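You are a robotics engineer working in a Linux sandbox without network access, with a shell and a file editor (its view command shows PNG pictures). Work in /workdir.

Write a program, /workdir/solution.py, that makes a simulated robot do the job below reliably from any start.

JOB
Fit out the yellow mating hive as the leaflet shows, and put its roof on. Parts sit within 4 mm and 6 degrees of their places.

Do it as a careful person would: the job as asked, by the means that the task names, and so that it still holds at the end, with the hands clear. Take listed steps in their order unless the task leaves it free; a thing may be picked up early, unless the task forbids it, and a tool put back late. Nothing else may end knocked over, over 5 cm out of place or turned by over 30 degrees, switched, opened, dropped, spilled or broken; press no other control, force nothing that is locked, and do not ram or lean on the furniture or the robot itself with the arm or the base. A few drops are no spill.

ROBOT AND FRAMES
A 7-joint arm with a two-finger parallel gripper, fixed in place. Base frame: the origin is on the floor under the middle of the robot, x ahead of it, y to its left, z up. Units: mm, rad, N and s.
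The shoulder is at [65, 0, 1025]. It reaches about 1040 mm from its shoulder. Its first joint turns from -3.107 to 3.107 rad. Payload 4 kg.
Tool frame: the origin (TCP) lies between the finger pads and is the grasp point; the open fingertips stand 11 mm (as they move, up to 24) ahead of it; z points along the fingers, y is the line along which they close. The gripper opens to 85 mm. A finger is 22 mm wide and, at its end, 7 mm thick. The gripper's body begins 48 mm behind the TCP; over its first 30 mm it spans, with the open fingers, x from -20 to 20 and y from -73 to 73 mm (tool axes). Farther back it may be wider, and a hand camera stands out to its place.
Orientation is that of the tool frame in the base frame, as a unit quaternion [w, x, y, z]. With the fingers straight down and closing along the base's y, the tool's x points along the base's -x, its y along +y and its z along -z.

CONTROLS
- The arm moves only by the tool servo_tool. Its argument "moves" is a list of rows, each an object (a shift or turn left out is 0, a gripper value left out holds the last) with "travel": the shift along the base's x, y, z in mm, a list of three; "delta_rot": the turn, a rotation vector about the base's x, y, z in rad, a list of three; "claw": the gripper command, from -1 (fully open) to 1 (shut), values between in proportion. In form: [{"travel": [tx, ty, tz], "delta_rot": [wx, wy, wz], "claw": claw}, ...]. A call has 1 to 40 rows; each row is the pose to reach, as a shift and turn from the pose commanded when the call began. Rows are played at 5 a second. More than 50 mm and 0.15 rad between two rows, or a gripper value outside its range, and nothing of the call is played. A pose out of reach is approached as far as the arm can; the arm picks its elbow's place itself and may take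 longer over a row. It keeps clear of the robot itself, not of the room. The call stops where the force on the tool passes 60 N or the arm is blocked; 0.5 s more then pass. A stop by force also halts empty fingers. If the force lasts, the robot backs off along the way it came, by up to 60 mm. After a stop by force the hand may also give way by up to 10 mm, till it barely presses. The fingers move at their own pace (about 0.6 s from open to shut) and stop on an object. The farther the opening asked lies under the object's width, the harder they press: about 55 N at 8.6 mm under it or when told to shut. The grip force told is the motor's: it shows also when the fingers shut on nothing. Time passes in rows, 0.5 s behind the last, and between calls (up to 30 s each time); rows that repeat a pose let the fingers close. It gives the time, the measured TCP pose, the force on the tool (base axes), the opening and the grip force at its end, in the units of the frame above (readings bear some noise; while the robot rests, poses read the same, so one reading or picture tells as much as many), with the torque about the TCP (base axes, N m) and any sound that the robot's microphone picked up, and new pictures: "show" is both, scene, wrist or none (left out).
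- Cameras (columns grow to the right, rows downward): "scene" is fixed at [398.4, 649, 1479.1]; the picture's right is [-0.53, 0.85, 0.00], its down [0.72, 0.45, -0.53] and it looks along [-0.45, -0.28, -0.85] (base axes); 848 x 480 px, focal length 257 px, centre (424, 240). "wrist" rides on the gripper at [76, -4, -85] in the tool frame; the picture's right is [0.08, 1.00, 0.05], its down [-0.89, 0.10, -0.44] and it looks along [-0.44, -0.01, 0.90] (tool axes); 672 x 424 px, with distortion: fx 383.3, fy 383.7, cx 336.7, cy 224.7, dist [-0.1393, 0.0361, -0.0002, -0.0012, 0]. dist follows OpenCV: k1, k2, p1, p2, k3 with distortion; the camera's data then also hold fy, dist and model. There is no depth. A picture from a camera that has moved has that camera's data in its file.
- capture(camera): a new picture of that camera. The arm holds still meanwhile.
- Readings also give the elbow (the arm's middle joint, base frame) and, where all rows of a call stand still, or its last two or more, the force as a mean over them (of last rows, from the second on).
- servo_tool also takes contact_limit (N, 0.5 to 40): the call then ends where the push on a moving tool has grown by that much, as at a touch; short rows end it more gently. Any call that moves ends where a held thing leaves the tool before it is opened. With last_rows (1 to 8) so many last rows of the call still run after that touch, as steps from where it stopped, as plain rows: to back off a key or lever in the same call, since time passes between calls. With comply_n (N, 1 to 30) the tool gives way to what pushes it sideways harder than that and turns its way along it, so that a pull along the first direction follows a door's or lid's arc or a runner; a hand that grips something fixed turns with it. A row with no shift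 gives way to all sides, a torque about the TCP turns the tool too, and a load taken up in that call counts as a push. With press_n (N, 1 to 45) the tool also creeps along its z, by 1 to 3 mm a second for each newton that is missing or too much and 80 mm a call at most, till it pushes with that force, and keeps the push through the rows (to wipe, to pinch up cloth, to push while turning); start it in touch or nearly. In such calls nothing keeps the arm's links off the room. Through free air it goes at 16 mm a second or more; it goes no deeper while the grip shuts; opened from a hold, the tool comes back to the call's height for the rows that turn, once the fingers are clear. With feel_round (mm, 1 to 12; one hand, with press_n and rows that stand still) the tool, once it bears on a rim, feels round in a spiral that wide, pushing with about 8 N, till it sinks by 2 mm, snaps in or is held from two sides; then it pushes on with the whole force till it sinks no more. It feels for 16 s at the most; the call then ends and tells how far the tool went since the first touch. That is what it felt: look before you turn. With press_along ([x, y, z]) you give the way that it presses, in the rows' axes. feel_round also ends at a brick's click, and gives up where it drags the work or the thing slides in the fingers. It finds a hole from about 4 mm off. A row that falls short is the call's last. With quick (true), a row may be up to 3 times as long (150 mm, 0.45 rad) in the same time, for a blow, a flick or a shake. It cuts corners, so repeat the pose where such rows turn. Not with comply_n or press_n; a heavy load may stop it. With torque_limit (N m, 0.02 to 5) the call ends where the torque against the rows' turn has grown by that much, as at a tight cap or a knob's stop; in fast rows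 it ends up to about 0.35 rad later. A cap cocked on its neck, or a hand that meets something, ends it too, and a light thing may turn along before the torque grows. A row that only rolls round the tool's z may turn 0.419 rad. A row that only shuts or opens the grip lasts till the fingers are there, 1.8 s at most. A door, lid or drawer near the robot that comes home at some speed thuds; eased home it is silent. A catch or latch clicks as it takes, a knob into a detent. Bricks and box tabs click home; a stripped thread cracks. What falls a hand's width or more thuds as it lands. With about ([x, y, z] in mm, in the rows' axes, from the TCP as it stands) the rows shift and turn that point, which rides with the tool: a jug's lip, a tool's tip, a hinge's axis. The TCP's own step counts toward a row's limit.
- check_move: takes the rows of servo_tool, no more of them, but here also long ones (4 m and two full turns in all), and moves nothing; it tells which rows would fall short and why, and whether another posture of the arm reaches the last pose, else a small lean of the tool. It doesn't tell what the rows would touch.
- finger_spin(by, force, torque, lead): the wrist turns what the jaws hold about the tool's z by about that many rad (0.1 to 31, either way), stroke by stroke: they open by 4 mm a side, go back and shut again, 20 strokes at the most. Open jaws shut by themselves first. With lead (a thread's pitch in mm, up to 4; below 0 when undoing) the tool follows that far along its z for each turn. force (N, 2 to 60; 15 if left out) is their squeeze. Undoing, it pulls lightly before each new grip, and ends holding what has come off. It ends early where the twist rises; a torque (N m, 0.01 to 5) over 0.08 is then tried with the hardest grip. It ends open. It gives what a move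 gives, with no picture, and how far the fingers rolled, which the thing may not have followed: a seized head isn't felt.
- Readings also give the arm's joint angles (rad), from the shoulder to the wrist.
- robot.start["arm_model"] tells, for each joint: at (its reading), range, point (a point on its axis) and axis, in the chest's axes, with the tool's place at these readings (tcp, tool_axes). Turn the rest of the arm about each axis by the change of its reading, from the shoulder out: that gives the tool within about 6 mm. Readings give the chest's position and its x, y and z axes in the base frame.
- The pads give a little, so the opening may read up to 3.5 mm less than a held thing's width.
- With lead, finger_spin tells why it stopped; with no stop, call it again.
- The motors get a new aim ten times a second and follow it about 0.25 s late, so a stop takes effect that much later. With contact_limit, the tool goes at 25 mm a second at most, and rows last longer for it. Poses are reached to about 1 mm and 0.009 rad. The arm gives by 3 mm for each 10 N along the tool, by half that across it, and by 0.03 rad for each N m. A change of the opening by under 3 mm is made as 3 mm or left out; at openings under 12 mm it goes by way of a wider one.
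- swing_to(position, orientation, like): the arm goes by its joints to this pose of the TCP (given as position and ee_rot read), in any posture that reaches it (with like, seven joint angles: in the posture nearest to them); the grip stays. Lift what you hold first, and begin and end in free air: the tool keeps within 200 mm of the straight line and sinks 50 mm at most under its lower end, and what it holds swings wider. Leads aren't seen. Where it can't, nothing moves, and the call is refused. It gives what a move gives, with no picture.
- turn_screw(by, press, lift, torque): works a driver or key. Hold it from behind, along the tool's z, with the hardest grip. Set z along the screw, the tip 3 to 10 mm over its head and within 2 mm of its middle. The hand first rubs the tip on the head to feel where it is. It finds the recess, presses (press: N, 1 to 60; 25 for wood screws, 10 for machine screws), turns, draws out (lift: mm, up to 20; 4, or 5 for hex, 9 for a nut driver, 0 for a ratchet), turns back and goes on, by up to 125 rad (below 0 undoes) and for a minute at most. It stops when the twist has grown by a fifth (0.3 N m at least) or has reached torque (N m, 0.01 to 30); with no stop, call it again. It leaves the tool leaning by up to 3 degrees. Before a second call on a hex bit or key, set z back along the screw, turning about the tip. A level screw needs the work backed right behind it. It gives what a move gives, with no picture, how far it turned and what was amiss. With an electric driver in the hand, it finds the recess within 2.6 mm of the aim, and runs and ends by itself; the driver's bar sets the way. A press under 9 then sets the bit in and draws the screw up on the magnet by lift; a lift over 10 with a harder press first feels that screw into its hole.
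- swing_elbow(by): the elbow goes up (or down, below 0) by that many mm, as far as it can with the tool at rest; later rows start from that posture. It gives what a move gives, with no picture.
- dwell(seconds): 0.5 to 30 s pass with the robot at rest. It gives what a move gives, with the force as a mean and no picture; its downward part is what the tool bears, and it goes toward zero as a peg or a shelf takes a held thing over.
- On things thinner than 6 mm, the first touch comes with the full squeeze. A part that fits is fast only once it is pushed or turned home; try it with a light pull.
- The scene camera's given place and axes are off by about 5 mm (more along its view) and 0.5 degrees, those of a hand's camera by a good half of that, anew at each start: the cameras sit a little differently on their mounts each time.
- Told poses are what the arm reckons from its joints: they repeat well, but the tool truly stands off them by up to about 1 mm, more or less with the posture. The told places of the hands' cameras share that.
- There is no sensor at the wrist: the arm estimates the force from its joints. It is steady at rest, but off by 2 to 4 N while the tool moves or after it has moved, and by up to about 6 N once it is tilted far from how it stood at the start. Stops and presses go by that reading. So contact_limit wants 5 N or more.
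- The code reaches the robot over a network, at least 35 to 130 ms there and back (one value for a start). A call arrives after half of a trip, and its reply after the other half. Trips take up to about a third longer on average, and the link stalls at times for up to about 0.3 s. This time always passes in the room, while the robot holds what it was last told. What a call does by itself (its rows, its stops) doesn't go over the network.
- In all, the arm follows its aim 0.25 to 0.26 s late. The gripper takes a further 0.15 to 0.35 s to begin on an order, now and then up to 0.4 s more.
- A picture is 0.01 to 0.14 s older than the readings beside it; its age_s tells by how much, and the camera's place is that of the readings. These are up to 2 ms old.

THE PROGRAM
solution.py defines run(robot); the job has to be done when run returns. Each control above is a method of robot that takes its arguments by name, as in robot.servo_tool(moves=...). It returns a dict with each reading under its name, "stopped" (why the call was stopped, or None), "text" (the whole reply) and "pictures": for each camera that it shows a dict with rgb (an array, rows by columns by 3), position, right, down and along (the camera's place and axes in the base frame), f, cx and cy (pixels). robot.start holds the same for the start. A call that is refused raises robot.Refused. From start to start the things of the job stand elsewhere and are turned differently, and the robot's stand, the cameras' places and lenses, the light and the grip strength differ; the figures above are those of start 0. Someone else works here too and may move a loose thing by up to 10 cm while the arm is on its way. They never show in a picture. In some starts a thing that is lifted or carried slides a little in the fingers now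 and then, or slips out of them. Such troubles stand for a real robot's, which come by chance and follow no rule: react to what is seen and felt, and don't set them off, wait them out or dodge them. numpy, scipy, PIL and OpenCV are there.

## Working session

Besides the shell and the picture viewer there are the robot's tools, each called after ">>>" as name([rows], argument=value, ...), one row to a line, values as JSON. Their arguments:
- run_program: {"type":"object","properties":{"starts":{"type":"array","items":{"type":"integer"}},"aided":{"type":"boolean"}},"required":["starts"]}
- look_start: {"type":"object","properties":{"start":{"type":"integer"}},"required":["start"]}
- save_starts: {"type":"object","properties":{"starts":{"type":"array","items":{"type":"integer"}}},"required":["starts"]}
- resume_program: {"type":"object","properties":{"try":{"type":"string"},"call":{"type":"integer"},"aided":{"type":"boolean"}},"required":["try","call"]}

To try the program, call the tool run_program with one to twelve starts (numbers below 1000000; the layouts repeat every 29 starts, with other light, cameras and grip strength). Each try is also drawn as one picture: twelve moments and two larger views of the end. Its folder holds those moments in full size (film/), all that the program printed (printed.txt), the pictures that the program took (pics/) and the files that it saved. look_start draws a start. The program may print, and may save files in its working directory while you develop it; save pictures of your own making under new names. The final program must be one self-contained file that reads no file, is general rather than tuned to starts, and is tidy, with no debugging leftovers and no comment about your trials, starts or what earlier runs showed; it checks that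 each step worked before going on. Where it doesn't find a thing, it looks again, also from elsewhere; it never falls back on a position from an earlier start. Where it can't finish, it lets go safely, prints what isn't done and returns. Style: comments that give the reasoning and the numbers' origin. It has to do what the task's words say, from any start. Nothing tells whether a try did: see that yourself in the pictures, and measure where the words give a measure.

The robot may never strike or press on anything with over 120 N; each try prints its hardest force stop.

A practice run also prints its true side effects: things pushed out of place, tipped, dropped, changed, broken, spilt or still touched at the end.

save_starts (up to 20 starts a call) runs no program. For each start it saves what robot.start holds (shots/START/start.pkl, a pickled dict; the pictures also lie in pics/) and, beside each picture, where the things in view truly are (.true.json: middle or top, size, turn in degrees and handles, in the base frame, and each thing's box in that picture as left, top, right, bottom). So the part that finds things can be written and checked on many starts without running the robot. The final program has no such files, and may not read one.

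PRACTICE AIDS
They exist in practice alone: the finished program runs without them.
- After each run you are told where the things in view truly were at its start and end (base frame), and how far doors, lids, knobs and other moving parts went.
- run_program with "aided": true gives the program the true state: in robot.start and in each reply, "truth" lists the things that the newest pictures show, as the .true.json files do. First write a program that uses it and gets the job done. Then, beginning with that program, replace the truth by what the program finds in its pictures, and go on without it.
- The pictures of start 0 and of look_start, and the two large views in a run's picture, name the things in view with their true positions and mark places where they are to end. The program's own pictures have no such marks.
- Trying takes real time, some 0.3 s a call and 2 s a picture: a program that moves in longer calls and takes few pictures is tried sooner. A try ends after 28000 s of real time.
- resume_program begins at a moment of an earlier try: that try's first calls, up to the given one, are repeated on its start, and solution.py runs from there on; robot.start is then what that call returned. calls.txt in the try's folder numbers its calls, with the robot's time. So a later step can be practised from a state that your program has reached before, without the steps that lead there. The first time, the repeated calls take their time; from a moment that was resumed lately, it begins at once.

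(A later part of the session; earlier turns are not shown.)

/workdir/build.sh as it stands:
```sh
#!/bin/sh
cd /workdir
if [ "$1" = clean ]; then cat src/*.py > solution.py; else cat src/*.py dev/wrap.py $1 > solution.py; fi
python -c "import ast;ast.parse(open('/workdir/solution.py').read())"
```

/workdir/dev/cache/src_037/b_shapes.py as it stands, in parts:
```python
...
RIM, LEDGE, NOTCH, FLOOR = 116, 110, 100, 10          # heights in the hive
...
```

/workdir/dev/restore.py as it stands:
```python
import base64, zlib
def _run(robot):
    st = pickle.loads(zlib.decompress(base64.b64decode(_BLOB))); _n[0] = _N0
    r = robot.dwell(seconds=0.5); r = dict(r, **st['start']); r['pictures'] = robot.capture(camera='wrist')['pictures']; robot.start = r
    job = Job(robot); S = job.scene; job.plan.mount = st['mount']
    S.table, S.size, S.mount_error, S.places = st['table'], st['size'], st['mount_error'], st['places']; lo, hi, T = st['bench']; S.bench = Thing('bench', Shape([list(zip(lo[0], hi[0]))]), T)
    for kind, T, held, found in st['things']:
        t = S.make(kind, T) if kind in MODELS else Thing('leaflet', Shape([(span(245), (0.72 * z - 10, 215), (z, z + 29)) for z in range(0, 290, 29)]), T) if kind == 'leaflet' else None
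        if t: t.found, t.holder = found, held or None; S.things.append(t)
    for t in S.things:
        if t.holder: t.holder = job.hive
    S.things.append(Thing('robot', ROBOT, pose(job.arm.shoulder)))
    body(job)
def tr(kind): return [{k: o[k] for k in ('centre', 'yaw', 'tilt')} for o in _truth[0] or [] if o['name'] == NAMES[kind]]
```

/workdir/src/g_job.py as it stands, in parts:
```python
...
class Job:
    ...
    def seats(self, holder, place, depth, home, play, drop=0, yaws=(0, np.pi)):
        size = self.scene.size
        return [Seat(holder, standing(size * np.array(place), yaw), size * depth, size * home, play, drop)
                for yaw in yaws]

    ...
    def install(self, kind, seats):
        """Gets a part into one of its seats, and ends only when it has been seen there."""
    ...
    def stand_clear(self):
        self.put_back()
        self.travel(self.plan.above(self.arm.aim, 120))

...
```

```bash
cd /workdir/dev; export OMP_NUM_THREADS=1; cat > b1.py <<'E'
def body(job):
    hive = job.hive
    job.install('crown board', job.seats(hive, (0, 0, LEDGE), RIM - LEDGE, 2.3, (1.5, 1.5)))
    job.install('roof', job.seats(hive, (0, 0, 102), RIM - 102, 5, (1.5, 1.5))); print('OK'); job.stand_clear()
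E
sed -n 385,400p ../runs/038_start104/calls.txt | cut -c1-100; python mkres.py 38_104 395 b1.py
```

```text
385 904.2 s swing_to
386 904.3 s capture
387 908.1 s swing_to
388 908.3 s capture
389 910.3 s servo_tool
390 912.9 s swing_to
391 913.0 s capture
392 916.0 s swing_to
393 916.2 s capture
394 918.5 s swing_to
395 918.8 s capture
396 921.0 s swing_to
397 921.1 s capture
398 923.3 s swing_to
399 923.5 s capture
400 927.6 s swing_to
state at 395
```

>>> resume_program(try="038_start104", call=395, aided=true)

```text
start 104: the program ran to its end; ended at 1173 s after 125 calls; force stops 0; side effects: none; picture: runs/039_start104/film.png
truly, at the start (base frame, mm): hive body middle [280.0, 417.0, 801.0], turned 81.0 degrees; wax frame middle [58.0, 604.0, 808.0], turned 152.0 degrees; wax frame middle [103.0, 580.0, 808.0], turned 152.0 degrees; wax frame middle [148.0, 556.0, 808.0], turned 152.0 degrees; queen excluder middle [5.0, 731.0, 797.0], turned -40.0 degrees; entrance slide middle [-202.0, 574.0, 750.0], turned 48.0 degrees; fondant feeder middle [620.0, 141.0, 789.0], turned 61.0 degrees; crown board middle [455.0, 204.0, 756.0], turned -40.0 degrees; hive roof middle [566.0, 336.0, 771.0], turned 148.0 degrees
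truly, at the end (base frame, mm): hive body middle [280.0, 416.0, 801.0], turned 81.0 degrees; entrance slide middle [334.0, 370.0, 795.0], turned 81.0 degrees; hive roof middle [266.0, 419.0, 866.0], turned -99.0 degrees; frame stand middle [103.0, 580.0, 795.0], turned -28.0 degrees
Looking again, as the crown board was not found.
OK
```

```bash
cd /workdir/dev; ./lg.sh 039; grep -v '^   #' ../runs/039_start104/log.txt | cut -c1-200
```

```text
== 104 |cr >N(2+15)S -1 !!fit3 crown board r.inspect 0.24(262) 0.44(274) ERR 1.4,9.8,23.9/0.6!! !!fit4 crown board r.inspect 0.18(229) 0.41(271) ERR -0.6,9.2,24.1/-0.1!! !!the crown board was not found!! update(crown board True 0.78 moved 27) >h hold(-2,0,-5|-0) -1 |ro >h -1 END real 233 cpu 18 calls 520
INSTALL crown board cpu 1
  fit0 hive r.inspect [399, 401] 0.59(419) 0.62(382) [0.0 0.5 -0.1 | -0.0 0.0 0.1] ERR -2.2,0.8,-0.7/0.1 tilt 0
  fit1 crown board r.inspect [399, 401] 0.73(183) 0.86(179) [0.5 0.6 0.3 | -0.1 0.1 -0.2] ERR -1.9,-0.6,0.2/0.1 tilt 166
  seen crown board [-40.3 -145.4 28.4 | -25.6 -173.2 20.5] /k [ -43.4 -156.3   30.5]
  choose 2+15 [ 53.5 -67.5   2.3] lean 90 w 5 SCOOP89 None
TAKE crown board cpu 4
  fit2 crown board r.take [399, 401, 407] 0.73(183) 0.86(175) 0.56(158) [0.0 0.3 -0.5 | -0.3 -0.1 0.2] ERR -2.2,-0.5,0.6/-0.1 tilt 166
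PUT cpu 5
  height -1.1 [ 0.  0.]
WITHDRAW cpu 5
  fit3 crown board r.inspect [432, 435] 0.24(262) 0.44(274) [-1.3 -1.5 -1.2 | -1.4 2.0 -0.6] ERR 1.4,9.8,23.9/0.6 tilt 0
TROUBLE the crown board does not show where it was expected
  fit4 crown board r.inspect [437, 439] 0.18(229) 0.41(271) [-3.3 -2.1 -1.3 | -0.3 1.0 -1.9] ERR -0.6,9.2,24.1/-0.1 tilt 0
TROUBLE the crown board does not show where it was expected
TROUBLE the crown board was not found
TAKE_STOCK crown board cpu 6
PUT_BACK cpu 6
  update crown board True 0.78 moved 27;
  fit5 crown board r.inspect [454, 459] 0.72(249) 0.78(250) [0.4 0.8 0.0 | -0.0 0.0 -0.0] ERR -0.7,0.7,0.1/-0.1 tilt 0
  choose 115+117 [  0.    0.   30.2] lean 0 w 17 True hive
TAKE crown board cpu 10
  fit6 crown board r.take [454, 459, 463] 0.71(249) 0.78(249) 0.80(254) [-0.0 0.0 -0.3 | 0.0 -0.0 -0.0] ERR -0.7,0.7,-0.2/-0.1 tilt 0
PUT cpu 10
  fit7 crown board c._ [475] 0.65(179) [1.6 0.3 -5.2 | 0.2 -0.0 -0.0] ERR -0.7,1.1,0.6/0.1 tilt 0
  hold [-1.6 0.3 -5.2 | -0.2 -0.0 -0.0] total [-1.6 0.3 -5.2 | -0.2 -0.0 -0.0]
  fit8 crown board c._ [477] 0.71(181) [-1.3 -0.1 0.0 | 0.1 0.0 0.0] ERR -1.6,-0.1,0.2/-0.0 tilt 0
  hold [1.3 -0.1 0.0 | -0.1 0.0 0.0] total [-0.3 0.2 -5.2 | -0.2 0.0 0.0]
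  height -0.8 [ 0.  0.]
WITHDRAW cpu 12
  fit9 hive r.inspect [485, 487] 0.75(302) 0.58(316) [0.0 -0.9 -0.5 | -0.1 0.0 0.1] ERR -1.0,0.3,-0.6/0.0 tilt 0
  fit10 crown board r.inspect [485, 487] 0.82(197) 0.76(236) [-0.7 -0.3 -1.7 | 0.0 -0.0 0.0] ERR -0.4,-0.1,-0.6/-0.0 tilt 0
  seen crown board [-0.7 0.5 101.1 | 0.1 -0.0 -0.0] /k [ -0.7   0.5 108.7]
INSTALL roof cpu 13
  fit11 roof r.inspect [489, 491] 0.77(293) 0.69(385) [-0.3 -0.6 -0.4 | 0.1 0.0 -0.2] ERR -1.1,0.6,-0.3/-0.3 tilt 0
  choose 127+120 [  0.    0.   58.4] lean 0 w 20 True hive
TAKE roof cpu 15
  fit12 roof r.take [489, 491, 496] 0.77(293) 0.69(385) 0.65(235) [0.0 -0.1 0.1 | 0.0 -0.0 0.0] ERR -1.1,0.7,-0.2/-0.2 tilt 0
PUT cpu 15
  fit13 roof c._ [508] 0.37(170) [0.1 -0.3 -0.0 | -0.2 -0.0 -0.1] ERR -1.3,0.4,-0.1/-0.3 tilt 0
  hold [0.0 0.0 0.0 | 0.0 0.0 0.0] total [0.0 0.0 0.0 | 0.0 0.0 0.0]
  fit14 roof c._ [510] 0.50(171) [0.3 -0.4 -0.0 | -0.2 -0.0 -0.2] ERR -1.6,-0.3,-1.0/0.0 tilt 0
  hold [0.3 0.3 -0.0 | -0.2 0.0 -0.2] total [0.3 0.3 -0.0 | -0.2 0.0 -0.2]
  height -1.0 [ 0.  0.]
WITHDRAW cpu 17
  fit15 roof r.inspect [517, 519] 0.68(374) 0.60(392) [0.1 0.1 -2.3 | 0.2 -0.1 0.3] ERR -0.7,-0.6,-2.3/0.3 tilt 0
  seen roof [-0.2 -0.2 92.6 | -0.1 -0.3 -179.7] /k [-0.2 -0.2 99.5]
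PUT_BACK cpu 18
END real 233 cpu 18 calls 520
```

View /workdir/runs/039_start104/film.png

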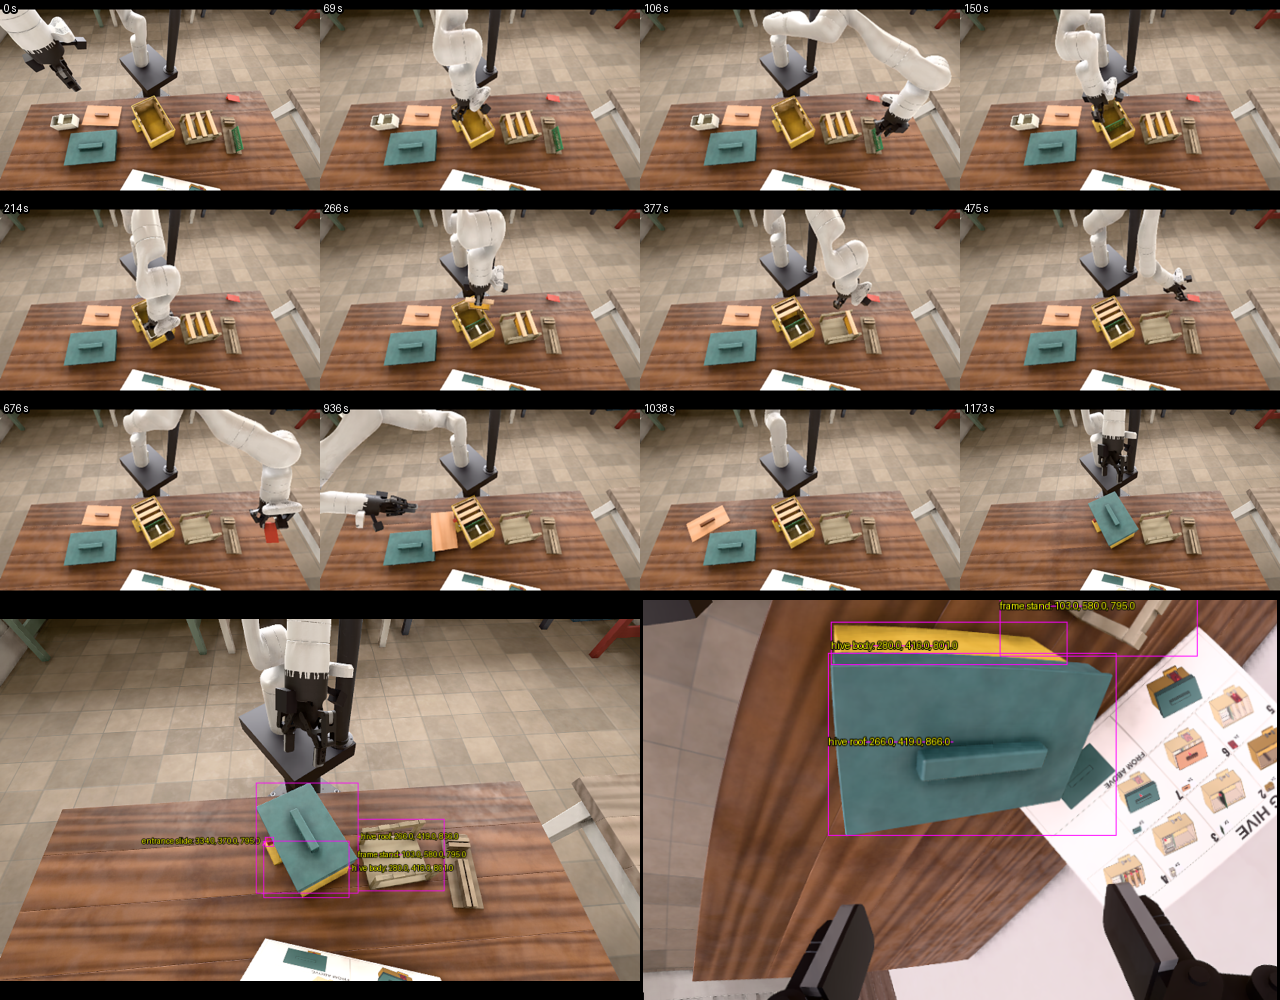

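```bash
cd /workdir; ./build.sh; cp -r src dev/cache/src_040
```

```text
(no output)
```

>>> run_program(starts=[105,106,107,108,109,110,111,112,113,114,115,116], aided=true)

```text
start 105: the program ran to its end; ended at 760 s after 355 calls; force stops 0; side effects: none; picture: runs/040_start105/film.png
truly, at the start (base frame, mm): hive body middle [493.0, 405.0, 796.0], turned 152.0 degrees; wax frame middle [211.0, 497.0, 804.0], turned -43.0 degrees; wax frame middle [249.0, 462.0, 804.0], turned 137.0 degrees; wax frame middle [286.0, 426.0, 804.0], turned 137.0 degrees; queen excluder middle [174.0, 708.0, 793.0], turned -58.0 degrees; entrance slide middle [113.0, 721.0, 756.0], turned -45.0 degrees; fondant feeder middle [570.0, 46.0, 785.0], turned -108.0 degrees; crown board middle [420.0, 200.0, 751.0], turned 137.0 degrees; hive roof middle [699.0, 164.0, 767.0], turned -47.0 degrees; frame stand middle [249.0, 462.0, 791.0], turned -43.0 degrees
truly, at the end (base frame, mm): hive body middle [493.0, 405.0, 796.0], turned 152.0 degrees; hive roof middle [485.0, 393.0, 862.0], turned 152.0 degrees; frame stand middle [249.0, 462.0, 791.0], turned -43.0 degrees
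The hive is fitted out and has its roof on.

start 106: the program ran to its end; ended at 775 s after 355 calls; force stops 0; side effects: none; picture: runs/040_start106/film.png
truly, at the start (base frame, mm): hive body middle [538.0, 95.0, 794.0], turned -88.0 degrees; wax frame middle [452.0, 381.0, 802.0], turned 88.0 degrees; wax frame middle [451.0, 329.0, 802.0], turned 88.0 degrees; wax frame middle [449.0, 276.0, 802.0], turned 88.0 degrees; queen excluder middle [476.0, 541.0, 791.0], turned -78.0 degrees; entrance slide middle [608.0, 307.0, 742.0], turned -161.0 degrees; fondant feeder middle [500.0, -348.0, 783.0], turned 19.0 degrees; crown board middle [424.0, -120.0, 748.0], turned -69.0 degrees; hive roof middle [698.0, -181.0, 764.0], turned -125.0 degrees; mating hive leaflet middle [781.0, 216.0, 866.0], turned -95.0 degrees; frame stand middle [451.0, 329.0, 788.0], turned -92.0 degrees
truly, at the end (base frame, mm): hive body middle [538.0, 95.0, 794.0], turned -88.0 degrees; entrance slide middle [474.0, 131.0, 788.0], turned -88.0 degrees; hive roof middle [552.0, 95.0, 861.0], turned -88.0 degrees; mating hive leaflet middle [789.0, 235.0, 866.0], turned -94.0 degrees; frame stand middle [451.0, 329.0, 788.0], turned -92.0 degrees
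Looking again, as the crown board does not show where it was expected.
The hive is fitted out and has its roof on.

start 107: the program ran to its end; ended at 659 s after 305 calls; force stops 0; side effects: none; picture: runs/040_start107/film.png
truly, at the start (base frame, mm): hive body middle [387.0, 421.0, 807.0], turned 132.0 degrees; wax frame middle [97.0, 467.0, 815.0], turned 139.0 degrees; wax frame middle [138.0, 431.0, 815.0], turned -40.0 degrees; wax frame middle [179.0, 395.0, 815.0], turned 139.0 degrees; queen excluder middle [65.0, 597.0, 803.0], turned -70.0 degrees; entrance slide middle [175.0, 643.0, 753.0], turned 157.0 degrees; fondant feeder middle [741.0, 152.0, 795.0], turned -90.0 degrees; crown board middle [523.0, 66.0, 759.0], turned -43.0 degrees; hive roof middle [632.0, 292.0, 776.0], turned -127.0 degrees; frame stand middle [138.0, 431.0, 801.0], turned -41.0 degrees
truly, at the end (base frame, mm): hive body middle [387.0, 421.0, 807.0], turned 132.0 degrees; entrance slide middle [462.0, 435.0, 801.0], turned 132.0 degrees; hive roof middle [377.0, 411.0, 876.0], turned 132.0 degrees; frame stand middle [138.0, 431.0, 801.0], turned -41.0 degrees
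The hive is fitted out and has its roof on.

start 108: the program ran to its end; ended at 703 s after 334 calls; force stops 0; side effects: none; picture: runs/040_start108/film.png
truly, at the start (base frame, mm): hive body middle [406.0, 349.0, 792.0], turned -122.0 degrees; wax frame middle [171.0, 618.0, 800.0], turned 109.0 degrees; wax frame middle [189.0, 566.0, 800.0], turned 109.0 degrees; wax frame middle [207.0, 515.0, 800.0], turned 109.0 degrees; queen excluder middle [188.0, 777.0, 789.0], turned -45.0 degrees; entrance slide middle [140.0, 843.0, 739.0], turned -10.0 degrees; fondant feeder middle [598.0, -141.0, 781.0], turned 156.0 degrees; crown board middle [482.0, 82.0, 745.0], turned 127.0 degrees; hive roof middle [672.0, 178.0, 761.0], turned -68.0 degrees; frame stand middle [189.0, 566.0, 786.0], turned -71.0 degrees
truly, at the end (base frame, mm): hive body middle [406.0, 350.0, 792.0], turned -122.0 degrees; entrance slide middle [371.0, 417.0, 786.0], turned -122.0 degrees; hive roof middle [420.0, 343.0, 862.0], turned 58.0 degrees; frame stand middle [189.0, 566.0, 786.0], turned -71.0 degrees; mating hive leaflet middle [537.0, 628.0, 876.0], turned -54.0 degrees
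The hive is fitted out and has its roof on.

start 109: the program ran to its end; ended at 1010 s after 465 calls; force stops 0; side effects: none; picture: runs/040_start109/film.png
truly, at the start (base frame, mm): hive body middle [462.0, 326.0, 795.0], turned 4.0 degrees; wax frame middle [161.0, 403.0, 802.0], turned 133.0 degrees; wax frame middle [196.0, 365.0, 802.0], turned 133.0 degrees; wax frame middle [232.0, 327.0, 802.0], turned 133.0 degrees; queen excluder middle [230.0, 579.0, 791.0], turned -76.0 degrees; entrance slide middle [312.0, 476.0, 743.0], turned 135.0 degrees; fondant feeder middle [715.0, -197.0, 783.0], turned -36.0 degrees; crown board middle [491.0, -45.0, 749.0], turned -50.0 degrees; hive roof middle [659.0, 50.0, 765.0], turned -51.0 degrees; frame stand middle [196.0, 365.0, 789.0], turned -47.0 degrees; slotted block middle [191.0, 571.0, 753.0], turned -76.0 degrees
truly, at the end (base frame, mm): hive body middle [461.0, 327.0, 795.0], turned 4.0 degrees; hive roof middle [460.0, 341.0, 862.0], turned 4.0 degrees; frame stand middle [196.0, 365.0, 789.0], turned -47.0 degrees; mating hive leaflet middle [707.0, 468.0, 868.0], turned -55.0 degrees; slotted block middle [191.0, 570.0, 753.0], turned -76.0 degrees
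Looking again, as the part has slipped out of the fingers.
Looking again, as the part has slipped out of the fingers.
Looking again, as the crown board does not show where it was expected.
The hive is fitted out and has its roof on.

start 110: the program ran to its end; ended at 687 s after 320 calls; force stops 0; side effects: none; picture: runs/040_start110/film.png
truly, at the start (base frame, mm): hive body middle [451.0, 441.0, 798.0], turned -21.0 degrees; wax frame middle [191.0, 574.0, 806.0], turned 123.0 degrees; wax frame middle [219.0, 531.0, 806.0], turned 123.0 degrees; wax frame middle [247.0, 489.0, 806.0], turned 123.0 degrees; queen excluder middle [125.0, 762.0, 795.0], turned -57.0 degrees; entrance slide middle [307.0, 732.0, 748.0], turned -61.0 degrees; fondant feeder middle [673.0, 23.0, 787.0], turned 60.0 degrees; crown board middle [503.0, 202.0, 753.0], turned -62.0 degrees; hive roof middle [726.0, 265.0, 769.0], turned -37.0 degrees; frame stand middle [219.0, 531.0, 793.0], turned -57.0 degrees
truly, at the end (base frame, mm): hive body middle [450.0, 442.0, 798.0], turned -21.0 degrees; entrance slide middle [393.0, 397.0, 792.0], turned -20.0 degrees; hive roof middle [454.0, 455.0, 863.0], turned 159.0 degrees; frame stand middle [219.0, 531.0, 793.0], turned -57.0 degrees; mating hive leaflet middle [754.0, 622.0, 884.0], turned -47.0 degrees
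The hive is fitted out and has its roof on.

start 111: the program ran to its end; ended at 1024 s after 467 calls; force stops 0; side effects: none; picture: runs/040_start111/film.png
truly, at the start (base frame, mm): hive body middle [422.0, 496.0, 785.0], turned 149.0 degrees; wax frame middle [77.0, 581.0, 792.0], turned 150.0 degrees; wax frame middle [122.0, 555.0, 792.0], turned 150.0 degrees; wax frame middle [167.0, 529.0, 792.0], turned 150.0 degrees; queen excluder middle [11.0, 658.0, 781.0], turned -32.0 degrees; entrance slide middle [273.0, 418.0, 733.0], turned 92.0 degrees; fondant feeder middle [592.0, 134.0, 773.0], turned -144.0 degrees; crown board middle [440.0, 265.0, 739.0], turned -51.0 degrees; hive roof middle [669.0, 364.0, 755.0], turned -63.0 degrees
truly, at the end (base frame, mm): hive body middle [422.0, 496.0, 785.0], turned 149.0 degrees; wax frame middle [414.0, 483.0, 792.0], turned 149.0 degrees; wax frame middle [447.0, 464.0, 792.0], turned 149.0 degrees; wax frame middle [480.0, 445.0, 792.0], turned 149.0 degrees; queen excluder middle [392.0, 498.0, 785.0], turned 149.0 degrees; entrance slide middle [592.0, 133.0, 733.0], turned 30.0 degrees; fondant feeder middle [360.0, 517.0, 783.0], turned 149.0 degrees; crown board middle [440.0, 265.0, 739.0], turned -51.0 degrees; hive roof middle [669.0, 364.0, 755.0], turned -63.0 degrees
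Looking again, as the fingers stopped 18 mm short of the slide.
Looking again, as the fingers stopped 17 mm short of the slide.
Looking again, as the fingers stopped 17 mm short of the slide.
Looking again, as the fingers stopped 18 mm short of the slide.
Looking again, as the fingers stopped 17 mm short of the slide.
Looking again, as the fingers stopped 17 mm short of the slide.
Looking again, as the fingers stopped 18 mm short of the slide.
Looking again, as the fingers stopped 18 mm short of the slide.
Looking again, as the fingers stopped 17 mm short of the slide.
Not done, as the fingers stopped 18 mm short of the slide. Still to be fitted: slide, crown board, roof.

start 112: the program ran to its end; ended at 702 s after 329 calls; force stops 0; side effects: none; picture: runs/040_start112/film.png
truly, at the start (base frame, mm): hive body middle [433.0, 297.0, 787.0], turned -32.0 degrees; wax frame middle [190.0, 451.0, 795.0], turned 127.0 degrees; wax frame middle [221.0, 409.0, 795.0], turned 127.0 degrees; wax frame middle [253.0, 367.0, 795.0], turned 127.0 degrees; queen excluder middle [206.0, 674.0, 784.0], turned -26.0 degrees; entrance slide middle [313.0, 549.0, 735.0], turned -125.0 degrees; fondant feeder middle [737.0, -155.0, 776.0], turned -58.0 degrees; crown board middle [544.0, 46.0, 741.0], turned -45.0 degrees; hive roof middle [760.0, 68.0, 757.0], turned -45.0 degrees; frame stand middle [221.0, 409.0, 781.0], turned -53.0 degrees; mating hive leaflet middle [628.0, 474.0, 872.0], turned -45.0 degrees
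truly, at the end (base frame, mm): hive body middle [431.0, 297.0, 787.0], turned -32.0 degrees; entrance slide middle [364.0, 264.0, 781.0], turned -32.0 degrees; hive roof middle [439.0, 309.0, 854.0], turned 147.0 degrees; frame stand middle [221.0, 409.0, 781.0], turned -53.0 degrees; mating hive leaflet middle [628.0, 474.0, 872.0], turned -45.0 degrees
Looking again, as the roof does not show where it was expected.
The hive is fitted out and has its roof on.

start 113: the program ran to its end; ended at 770 s after 348 calls; force stops 0; side effects: none; picture: runs/040_start113/film.png
truly, at the start (base frame, mm): hive body middle [422.0, 356.0, 804.0], turned 45.0 degrees; wax frame middle [256.0, 560.0, 812.0], turned 131.0 degrees; wax frame middle [290.0, 521.0, 812.0], turned -48.0 degrees; wax frame middle [325.0, 481.0, 812.0], turned 131.0 degrees; queen excluder middle [326.0, 708.0, 801.0], turned -74.0 degrees; entrance slide middle [441.0, 671.0, 753.0], turned 174.0 degrees; fondant feeder middle [714.0, -80.0, 793.0], turned -10.0 degrees; crown board middle [545.0, 90.0, 758.0], turned 131.0 degrees; hive roof middle [704.0, 254.0, 774.0], turned -75.0 degrees; frame stand middle [290.0, 521.0, 799.0], turned -49.0 degrees
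truly, at the end (base frame, mm): hive body middle [422.0, 356.0, 804.0], turned 45.0 degrees; hive roof middle [412.0, 366.0, 872.0], turned 45.0 degrees; frame stand middle [290.0, 521.0, 799.0], turned -49.0 degrees
The hive is fitted out and has its roof on.

start 114: the program ran to its end; ended at 474 s after 218 calls; force stops 0; side effects: none; picture: runs/040_start114/film.png
truly, at the start (base frame, mm): hive body middle [492.0, 331.0, 792.0], turned -51.0 degrees; wax frame middle [188.0, 423.0, 800.0], turned 109.0 degrees; wax frame middle [206.0, 372.0, 800.0], turned 109.0 degrees; wax frame middle [224.0, 320.0, 800.0], turned 109.0 degrees; queen excluder middle [255.0, 616.0, 789.0], turned -62.0 degrees; entrance slide middle [334.0, 464.0, 738.0], turned -118.0 degrees; fondant feeder middle [619.0, -127.0, 780.0], turned 173.0 degrees; crown board middle [484.0, 18.0, 744.0], turned -57.0 degrees; hive roof middle [667.0, 131.0, 761.0], turned -43.0 degrees; frame stand middle [206.0, 372.0, 786.0], turned -71.0 degrees; slotted block middle [217.0, 597.0, 748.0], turned -62.0 degrees
truly, at the end (base frame, mm): hive body middle [492.0, 331.0, 792.0], turned -51.0 degrees; wax frame middle [188.0, 423.0, 800.0], turned 109.0 degrees; wax frame middle [206.0, 372.0, 800.0], turned 109.0 degrees; wax frame middle [224.0, 320.0, 800.0], turned 109.0 degrees; queen excluder middle [535.0, 301.0, 769.0], turned -142.0 degrees; entrance slide middle [334.0, 464.0, 738.0], turned -118.0 degrees; fondant feeder middle [619.0, -127.0, 780.0], turned 173.0 degrees; crown board middle [484.0, 18.0, 744.0], turned -57.0 degrees; hive roof middle [667.0, 131.0, 761.0], turned -43.0 degrees; mating hive leaflet middle [670.0, 490.0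, 867.0], turned -60.0 degrees; frame stand middle [206.0, 372.0, 786.0], turned -71.0 degrees
Looking again, as the part has slipped out of the fingers.
Looking again, as the excluder can be neither gripped nor dragged to the edge of the bench.
Looking again, as the excluder can be neither gripped nor dragged to the edge of the bench.
Looking again, as the excluder can be neither gripped nor dragged to the edge of the bench.
Looking again, as the excluder can be neither gripped nor dragged to the edge of the bench.
Looking again, as the excluder can be neither gripped nor dragged to the edge of the bench.
Looking again, as the excluder can be neither gripped nor dragged to the edge of the bench.
Looking again, as the excluder can be neither gripped nor dragged to the edge of the bench.
Looking again, as the excluder can be neither gripped nor dragged to the edge of the bench.
Not done, as the excluder can be neither gripped nor dragged to the edge of the bench. Still to be fitted: excluder, feeder, frame, frame, frame, slide, crown board, roof.

start 115: the program ran to its end; ended at 629 s after 305 calls; force stops 0; side effects: none; picture: runs/040_start115/film.png
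truly, at the start (base frame, mm): hive body middle [571.0, 349.0, 791.0], turned -62.0 degrees; wax frame middle [244.0, 386.0, 799.0], turned 127.0 degrees; wax frame middle [277.0, 343.0, 799.0], turned 127.0 degrees; wax frame middle [310.0, 300.0, 799.0], turned 127.0 degrees; queen excluder middle [198.0, 606.0, 787.0], turned -49.0 degrees; entrance slide middle [330.0, 613.0, 737.0], turned 159.0 degrees; fondant feeder middle [669.0, -222.0, 779.0], turned 152.0 degrees; crown board middle [507.0, 25.0, 743.0], turned -59.0 degrees; hive roof middle [750.0, 58.0, 760.0], turned 169.0 degrees; frame stand middle [277.0, 343.0, 785.0], turned -53.0 degrees; slotted block middle [167.0, 580.0, 748.0], turned -49.0 degrees
truly, at the end (base frame, mm): hive body middle [570.0, 350.0, 791.0], turned -62.0 degrees; entrance slide middle [494.0, 354.0, 785.0], turned -62.0 degrees; hive roof middle [584.0, 356.0, 860.0], turned 118.0 degrees; mating hive leaflet middle [773.0, 470.0, 871.0], turned -55.0 degrees; frame stand middle [277.0, 343.0, 785.0], turned -53.0 degrees; seedling pot middle [867.0, 438.0, 1341.0], turned -54.0 degrees
The hive is fitted out and has its roof on.

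start 116: the program ran to its end; ended at 753 s after 348 calls; force stops 0; side effects: none; picture: runs/040_start116/film.png
truly, at the start (base frame, mm): hive body middle [354.0, 497.0, 800.0], turned -60.0 degrees; wax frame middle [109.0, 611.0, 808.0], turned 155.0 degrees; wax frame middle [158.0, 589.0, 808.0], turned 155.0 degrees; wax frame middle [206.0, 567.0, 808.0], turned 155.0 degrees; queen excluder middle [137.0, 821.0, 796.0], turned -35.0 degrees; entrance slide middle [-54.0, 609.0, 747.0], turned 53.0 degrees; fondant feeder middle [688.0, 114.0, 788.0], turned -15.0 degrees; crown board middle [518.0, 184.0, 753.0], turned 140.0 degrees; hive roof middle [609.0, 362.0, 769.0], turned -38.0 degrees
truly, at the end (base frame, mm): hive body middle [353.0, 498.0, 800.0], turned -60.0 degrees; entrance slide middle [278.0, 500.0, 794.0], turned -60.0 degrees; hive roof middle [366.0, 506.0, 868.0], turned -60.0 degrees; frame stand middle [158.0, 589.0, 794.0], turned -25.0 degrees; mating hive leaflet middle [598.0, 674.0, 867.0], turned -52.0 degrees; slotted block middle [113.0, 787.0, 757.0], turned -34.0 degrees
The hive is fitted out and has its roof on.
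```

```bash
cd /workdir/dev; ./lg.sh 040
```

```text
== 105 |ex >h 0 |fe >h 0 |fr >h hold(0,0,-3|0) 2 |fr >h hold(-0,0,-5|0) 2 |fr >h -0 |sl >N 1 >b -0 >h hold(-2,0,-1|2) 0 |cr >h 0 |ro >h -0 END real 810 cpu 86 calls 355
== 106 |ex >h -0 |fe >h 0 |fr >h 4 |fr >h -0 |fr >h -1 |sl >b 22 21 22 1 >h -1 |cr >h !!fit63 crown board r.take 0.84(234) 0.89(237) 0.07(236) ERR 16.2,48.4,-0.2/0.2!! update(crown board True 0.76 moved 74) >h 0 |ro >h -0 END real 797 cpu 88 calls 355
== 107 |ex >h -0 |fe >h -0 |fr >h 5 |fr >h -2 |fr >h -2 |sl >b(51+41) -0 >h hold(-1,0,-3|-0) -1 |cr >h -0 |ro >h hold(-0,0,-6|0) -1 END real 718 cpu 82 calls 305
== 108 |ex >h 1 |fe >h 0 |fr >h hold(0,-0,-3|-0) hold(-0,0,3|-0) 5 |fr >h 0 |fr >h -1 |sl >b 22 22 22 23 22 22 1 >h 0 |cr >h -0 |ro >h -0 END real 761 cpu 87 calls 334
== 109 update(frame True 0.52 moved 859) |ex >h 5 |fe >h 0 |fr >h 4 |fr >h -1 |fr >h -2 |sl >b 2 >h !!SLIP!! hunt0(.22 o38 T75 e0 T76) >N !!SLIP!! hunt1(.20 o24 T75 e0 T76) >b -0 >h -1 |cr >h !!fit70 crown board r.take 0.83(250) 0.67(218) 0.02(221) ERR -41.0,63.6,-0.6/-0.1!! update(crown board True 0.77 moved 76) >h -1 |ro >h -0 END real 1014 cpu 144 calls 465
== 110 |ex >h 1 |fe >h -0 |fr >h 5 |fr >h -1 |fr >h -1 |sl >b 0 >h 0 |cr >h 0 |ro >h -1 END real 761 cpu 81 calls 320
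== 111 |ex >h 1 |fe >h 0 |fr >h 5 |fr >h -0 |fr >h -0 |sl >N 1 >h(52+17) !!the fingers stopped 18 mm short of the slide!! >h(51+17) !!the fingers stopped 17 mm short of the slide!! >h(52+17) !!the fingers stopped 17 mm short of the slide!! hunt0(.15 o0 T76 e0 T76) >h(53+17) !!the fingers stopped 18 mm short of the slide!! >h(53+17) !!the fingers stopped 17 mm short of the slide!! >h(53+17) !!the fingers stopped 17 mm short of the slide!! >h(53+17) !!the fingers stopped 18 mm short of the slide!! hunt1(.15 o1 T76 e0 T76) >h(54+17) !!the fingers stopped 18 mm short of the slide!! >h(53+17) !!the fingers stopped 17 mm short of the slide!! >h(54+17) !!the fingers stopped 18 mm short of the slide!! END real 945 cpu 127 calls 467
== 112 |ex >h 1 |fe >h 0 |fr >h 5 |fr >h 0 |fr >h -0 |sl >b -0 >h hold(1,0,-1|-2) hold(-1,0,1|2) -0 |cr >h 1 |ro >h !!fit63 roof r.take 0.80(286) 0.74(404) 0.30(189) ERR -0.1,-1.4,0.3/-0.1!! >h -0 END real 741 cpu 85 calls 329
== 113 |ex >h 1 |fe >h 0 |fr >h 6 |fr >h 0 |fr >h 0 |sl >N 0 >b -0 >h -1 |cr >h -0 |ro >h -0 END real 797 cpu 90 calls 348
== 114 |ex >h !!SLIP!! hunt0(.13 o113 T90 e1 T90) hunt1(.11 o1 T90 e1 T90) DRAG !!the excluder can be neither gripped nor dragged to t!! DRAG !!the excluder can be neither gripped nor dragged to t!! hunt2(.12 o1 T90 e1 T90 frame) DRAG !!the excluder can be neither gripped nor dragged to t!! DRAG !!the excluder can be neither gripped nor dragged to t!! DRAG !!the excluder can be neither gripped nor dragged to t!! DRAG !!the excluder can be neither gripped nor dragged to t!! hunt3(.12 o1 T90 e1 T90) DRAG !!the excluder can be neither gripped nor dragged to t!! DRAG !!the excluder can be neither gripped nor dragged to t!! DRAG !!the excluder can be neither gripped nor dragged to t!! END real 615 cpu 141 calls 218
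== 115 |ex >h hold(-1,-0,-3|-0) 3 |fe >h 0 |fr >h 6 |fr >h -0 |fr >h -0 |sl >b hold(3,-0,-3|-4) -1 >h 0 |cr >h -0 |ro >h -0 END real 708 cpu 79 calls 305
== 116 |ex >h 0 |fe >h 1 |fr >h 5 |fr >h -1 |fr >h -1 |sl >N 4 >b 1 >h -0 |cr >h -0 |ro >h 5 hold(0,-0,-5|-0) -0 END real 782 cpu 89 calls 348
```

```bash
cd /workdir/dev; awk '/INSTALL slide/{f=1} f' ../runs/040_start111/log.txt | head -62 | cut -c1-210
```

```text
INSTALL slide cpu 65
   #176 t404 swun [ 321.  265.  934.] e [-0.4  0.1 -0.1] [ 0.9 -4.6  1.1] F [-3.1, 0.1, 0.7] w 85.2
   #178 t408 swun [ 269.  462.  919.] e [-0.2  0.6  0.4] [ 2.6 -1.9 -2.8] F [0.0, 0.2, -1.3] w 85.2
  fit40 slide r.inspect [177, 179] 0.74(72) 0.66(77) [0.3 0.6 0.2 | -0.2 0.1 -0.2] ERR -0.6,-1.0,0.5/0.4 tilt 76
  fit41 slide f.inspect [177, 179] 0.74(71) 0.66(77) [0.0 0.1 0.1 | -0.0 0.0 -0.2] ERR -0.6,-0.9,0.7/0.3 tilt 76
  choose 77+114 [  0.   14.3  62. ] lean 105 w 41 True None
TAKE slide cpu 73
   #180 t417 grip [ 269.  461.  919.] e [-0.1  0.3  0.2] [ 2.6 -1.9 -2.8] F [0.1, 0.0, -1.4] w 51.2
   #181 t420 swun [ 267.  418.  885.] e [ 0.2  0.5  0.5] [-2.6  0.5  1.3] F [-0.2, 0.6, -1.6] w 51.2
   #182 t424 play [ 266.  417.  800.] e [-0.7  0.4 -0.3] [-2.6  0.5  1.3] F [-0.3, 0.5, -0.6] w 51.2
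  fit42 slide r.take [177, 179, 183] 0.74(72) 0.66(77) 0.39(92) [-0.3 0.0 0.0 | -0.1 0.0 0.1] ERR -0.6,-1.2,0.7/0.4 tilt 76
   #184 t426 play [ 273.  417.  788.] e [ 0.2  0.3 -0.2] [-3.8  2.3  0.9] F [-1.5, 0.5, -1.3] w 51.2
   #185 t429 play [ 289.  418.  761.] e [ 0.4  0.3  0.3] [-3.8  2.3  0.9] F [-0.1, 0.7, 0.5] w 51.2
   #186 t430 grip [ 289.  418.  761.] e [ 0.2  0.2  0.5] [-3.9  4.3  0.9] F [-0.1, 0.7, 0.5] w 41.2
   #187 t432 play [ 289.  418.  786.] e [-0.   0.   0.6] [-2.   4.3  1.4] F [-1.0, 0.5, -1.3] w 41.2
PUT cpu 74
   #188 t437 play [ 289.  417.  892.] e [-0.  -0.6 -0.1] [-3.9  4.3  0.9] F [-1.3, 1.3, -1.8] w 41.2
   #189 t439 swun [ 368.  344.  893.] e [ 0.  -0.1  0. ] [ 2.4  3.8 -2.9] F [-0.5, -0.2, -1.0] w 41.2
   #190 t441 swun [ 446.  269.  893.] e [ 0.2 -0.1  0.3] [ 4.   2.8 -2.3] F [0.3, 0.5, -0.4] w 41.2
   #191 t442 swun [ 523.  194.  892.] e [ 0.  -0.3 -0.5] [-0.1 -0.5  0.3] F [1.4, 1.0, -1.1] w 41.2
   #192 t443 swun [ 600.  119.  891.] e [-0.2  0.2 -0.1] [-2.6  0.6 -0.8] F [1.2, 0.8, -0.9] w 41.2
   #193 t450 play [ 601.  118.  769.] e [ 0.4 -0.5  0.7] [-2.6  0.6 -0.8] F [1.4, 0.7, -0.9] w 41.2
   #194 t451 play [ 601.  118.  765.] e [ 0.4 -0.3  0.2] [-4.  -0.8  1.1] F [0.2, 0.5, -1.1] w 41.2
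   #195 t453 play [ 601.  119.  761.] e [ 0.4 -0.  12.6] [-4.  -0.8  1.1] F [0.7, 1.0, -0.8] w 41.2 stopped in row 6: TOUCH
  height 0.6 [ 0.  0.]
WITHDRAW cpu 74
   #196 t454 grip [ 601.  119.  761.] e [ 0.4 -0.1  0. ] [-4.  -0.8  1.1] F [0.8, 1.0, -0.4] w 52.0
   #197 t456 play [ 589.  138.  800.] e [ 0.2  0.5 -0. ] [-2.3 -1.8  1.6] F [1.0, 0.6, -0.4] w 52.0
   #198 t460 play [ 589.  138.  884.] e [-0.2 -0.3 -0.2] [-1.3 -0.1  1.3] F [-0.1, 0.8, -0.8] w 52.0
   #199 t462 grip [ 589.  138.  884.] e [-0.2 -0.3 -0. ] [-1.3 -0.1  1.3] F [0.0, 0.8, -1.1] w 84.8
   #200 t466 swun [ 515.   75.  890.] e [ 0.3 -0.1  0.4] [-0.1  3.4  3.8] F [-0.8, 0.9, -0.6] w 84.8
   #201 t470 swun [ 504.   16.  944.] e [ 0.1  0.2  0.2] [ 1.6 -3.  -4.6] F [-1.3, 0.1, -0.8] w 84.8
   #203 t474 swun [ 636.  137.  919.] e [-0.2 -0.   0.2] [-1.   2.1 -1.7] F [0.0, 0.1, -0.7] w 84.8
  fit43 slide r.inspect [202, 204] 0.75(71) 0.76(79) [0.0 -0.4 0.8 | -0.1 -0.0 0.0] ERR -0.6,-0.6,-0.1/0.0 tilt 76
  fit44 slide f.inspect [202, 204] 0.75(71) 0.76(79) [-0.0 0.0 0.1 | -0.0 -0.0 0.1] ERR -0.6,-0.6,-0.0/0.0 tilt 76
  choose 52+17 [  0.  -11.4  86.7] lean 22 w 15 True hive
TAKE slide cpu 75
   #205 t476 grip [ 636.  136.  919.] e [-0.2 -0.4  0.4] [-1.   2.1 -1.7] F [0.2, 0.1, -0.5] w 39.2
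   #206 t479 swun [ 631.   61.  893.] e [-0.  -0.2  0.5] [-4.9 -3.3 -1.7] F [-1.3, 1.3, 0.6] w 39.2
   #207 t485 play [ 634.   60.  768.] e [-0.1 -0.2  0.6] [-3.4 -4.2 -2.5] F [-2.6, 1.7, 1.6] w 39.2
  fit45 slide r.take [202, 204, 208] 0.75(71) 0.76(79) 0.70(66) [0.1 -0.3 -0.2 | 0.2 0.1 -0.2] ERR -0.6,-0.5,-0.3/0.0 tilt 76
   #209 t486 play [ 628.   70.  760.] e [-0.3 -0.1  0.5] [ 4.2  3.6 -0.9] F [-2.0, 1.7, 1.1] w 39.2
   #210 t489 play [ 623.   81.  752.] e [  6.8 -11.4  11.5] [ 2.9  1.3 -0.4] F [-1.4, 1.7, -0.8] w 39.2 stopped in row 8: TOUCH
WITHDRAW cpu 75
   #211 t489 grip [ 623.   80.  752.] e [-0.1  0.3  1.1] [ 4.1  1.6 -3.7] F [-1.5, 3.1, 1.4] w 39.2
   #212 t492 play [ 641.   48.  778.] e [-0.3  0.   0.2] [ 4.1  1.6 -3.7] F [-2.2, 0.5, 0.0] w 39.2
   #213 t497 play [ 621.   53.  893.] e [ 0.3 -0.7  0. ] [ 3.2  0.1 -4.1] F [-1.7, 2.1, 1.3] w 39.2
   #214 t499 grip [ 621.   53.  893.] e [ 0.2 -0.2 -0.1] [ 4.1  1.6 -3.7] F [-2.2, 2.1, -0.7] w 85.2
TROUBLE the fingers stopped 18 mm short of the slide
TAKE_STOCK slide cpu 75
PUT_BACK cpu 75
   #215 t500 grip [ 621.   53.  893.] e [ 0.2 -0.2 -0.1] [ 4.1  1.6 -3.7] F [-2.1, 2.1, -0.7] w 85.2
   #216 t502 swun [ 493.  429.  947.] e [ 0.5  0.5  0.6] [-2.  -5.2 -0.2] F [-0.5, 1.7, -1.1] w 85.2
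   #217 t506 swun [  122.   644.  1083.] e [-0.   0.5  0.1] [-3.9  0.1 -1.4] F [-1.4, -0.8, -1.0] w 85.2
   #219 t508 swun [  352.   494.  1078.] e [-0.5  0.  -0.4] [-5.1  1.2  0.9] F [-1.6, 0.9, 0.3] w 85.2
   #221 t511 swun [  559.   283.  1078.] e [-0.6 -0.2  0.2] [ 2.3  3.8  4.5] F [-1.3, 0.3, -0.6] w 85.2
   #223 t513 swun [ 634.   -2. 1078.] e [-0.1 -0.1 -0.1] [ 4.9  4.  -0.2] F [0.6, 0.1, -0.3] w 85.2
   #225 t515 swun [ 553. -292. 1078.] e [-1.2 -0.1 -0.2] [ 1.5 -0.5  0.7] F [0.3, 0.3, 0.2] w 85.2
  update
   #227 t520 swun [ 504.   16.  944.] e [-0.4  0.9 -0. ] [-3.7  0.5  2.2] F [-0.9, 1.0, -1.9] w 85.2
   #229 t523 swun [ 636.  136.  918.] e [-0.8  0.4 -0.1] [ 1.1  0.2  0.2] F [-0.4, -0.3, -0.1] w 85.2
  fit46 slide r.inspect [228, 230] 0.74(71) 0.75(79) [0.1 -0.2 0.1 | 0.0 0.0 0.0] ERR -0.3,-0.8,0.0/-0.1 tilt 76
```

```bash
cd /workdir/dev; cat g5.py f3.py; export OMP_NUM_THREADS=1; python g5.py 40_111 40_114
```

```text
from lib import *
import sys
ims=[]
for r in sys.argv[1:]:
  for i in range(len(seeks(r))):
    f,S,t,V=load_seek(r,i); m=np.array(f['truth'][0]['centre']) if len(f['truth'])==1 else t.middle
    v=max(V,key=lambda v:unit(v.T[:3,3]-m)[2]+v.sees(m[None],v.hand+[u for u in S.things if u is not t])[0]); c=v.project(m).astype(int); im=cv2.copyMakeBorder(gam(v.rgb),*[170]*4,0); c=np.clip(c,0,[671,423]); ims.append(lab(cv2.resize(im[c[1]:c[1]+340,c[0]:c[0]+340],(240,240),interpolation=cv2.INTER_AREA),r+' %d'%i))
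save('a.png',grid(ims,min(len(ims),7)))
from lib import *
import sys,time
H={**pickle.load(open('cache/hunt0.pk','rb')),**pickle.load(open('cache/hunt1.pk','rb'))}
def fallen(r,i):
    f=seeks(r)[i]; S=scene_of(dict(f,things=H[r,i])); t=S.things[f['index']]; h=S.all('hive')[0]; k=S.size
    if t.kind=='excluder':
        V=views_of(r,f['views'],S); T=S.top_up(t,V); assert np.allclose(T,S.top_up(t.at(T),V)); t.T=T
    for j in range(i): S.things[seeks(r)[j]['index']].T=h.T@pose((0,0,10))
    if t.kind in ('crown board','roof'):
        for u in S.things:
            if u.kind in ('frame','slide'): u.T=h.T@pose((0,0,10))
    if t.kind=='frame':
        for u in S.things:
            if u.kind in ('feeder','excluder'): u.T=h.T@pose((68*k if u.kind=='feeder' else 28*k,0,10))
    S.things[:]=[u for u in S.things if u.found or u.kind!='block']
    S.places,lo,hi,T=pickle.load(open('cache/bench.pk','rb'))[r]; S.bench=Thing('bench',Shape([list(zip(lo[0],hi[0]))]),T)
    return S,planner_of(r,f,S),t
def seats_of(S,kind):
    h=S.all('hive')[0]; k=S.size; p,d,drop={'frame':((-40,0,22),94,7),'excluder':((28,0,10),106,0),'feeder':((68,0,10),106,0),'crown board':((0,0,110),6,0),'roof':((0,0,102),14,0)}[kind]
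    L=[Seat(h,standing(k*np.array(p),y),d*k,drop=drop) for y in (0,np.pi)]
    return L
if __name__=='__main__':
  for r in DROPRUNS[int(sys.argv[2])::2]:
    for i in eval(sys.argv[1]):
        S,P,t=fallen(r,i); t0=time.time(); fin=seats_of(S,t.kind); here=P.present_seat(t)
        row=[r,i,t.kind[:5],'far%.0f tilt%.0f low%.0f hind%.1f'%(np.linalg.norm((t.middle-P.arm.shoulder)[:2]),np.degrees(np.arccos(np.clip(t.T[2,2],-1,1))),t.heights.min()-S.table,P.hindrance(t))]+([here.aside.round(),'%.1f'%P.hindrance(t,here.aside)] if here.aside.any() else [])
        paths=[t.T]
        for _ in range(8):
            g,seat=P.choose(t,[fin]+[P.clearings(t)]*2*(t.kind!='excluder'))
            if not g:
                W=[]
                with contextlib.suppress(Trouble): W=Haul(P,t,fin).next_leg() if t.kind=='excluder' else []
                if len(W)<2: row.append('NONE%d'%len(W)); break
                face=t.T[:3,0]*np.sign(t.T[2,0]); T0=moved(turn(swing(face,Z),t.middle)@t.T,(S.table+1.5-t.middle[2])*Z); TT=[w@inverse(W[0])@T0 for w in W]; t.T=TT[-1]; paths+=TT
                row.append('drag%d(l%.0f cut%.0f)'%(len(W),np.degrees(np.arccos(-W[0][2,2]-1e-9*np.sign(-W[0][2,2]))),min(P.room(t.at(T),t) for T in TT))); continue
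            row.append('%s(%.0f+%.0f c%.0f l%.0f w%.0f)'%(seat.holder and seat.holder.kind,P.merit(t,P.present_seat(t),g),P.merit(t,seat,g),g.cost,np.degrees(np.arccos(-(t.T@g.T)[2,2])),g.width)); t.T=seat_pose(seat)
            if seat.holder: break
        pickle.dump(paths,open('cache/path_%s_%d.pk'%(r,i),'wb')); print(*row,'%.0fs'%(time.time()-t0),flush=True)
```

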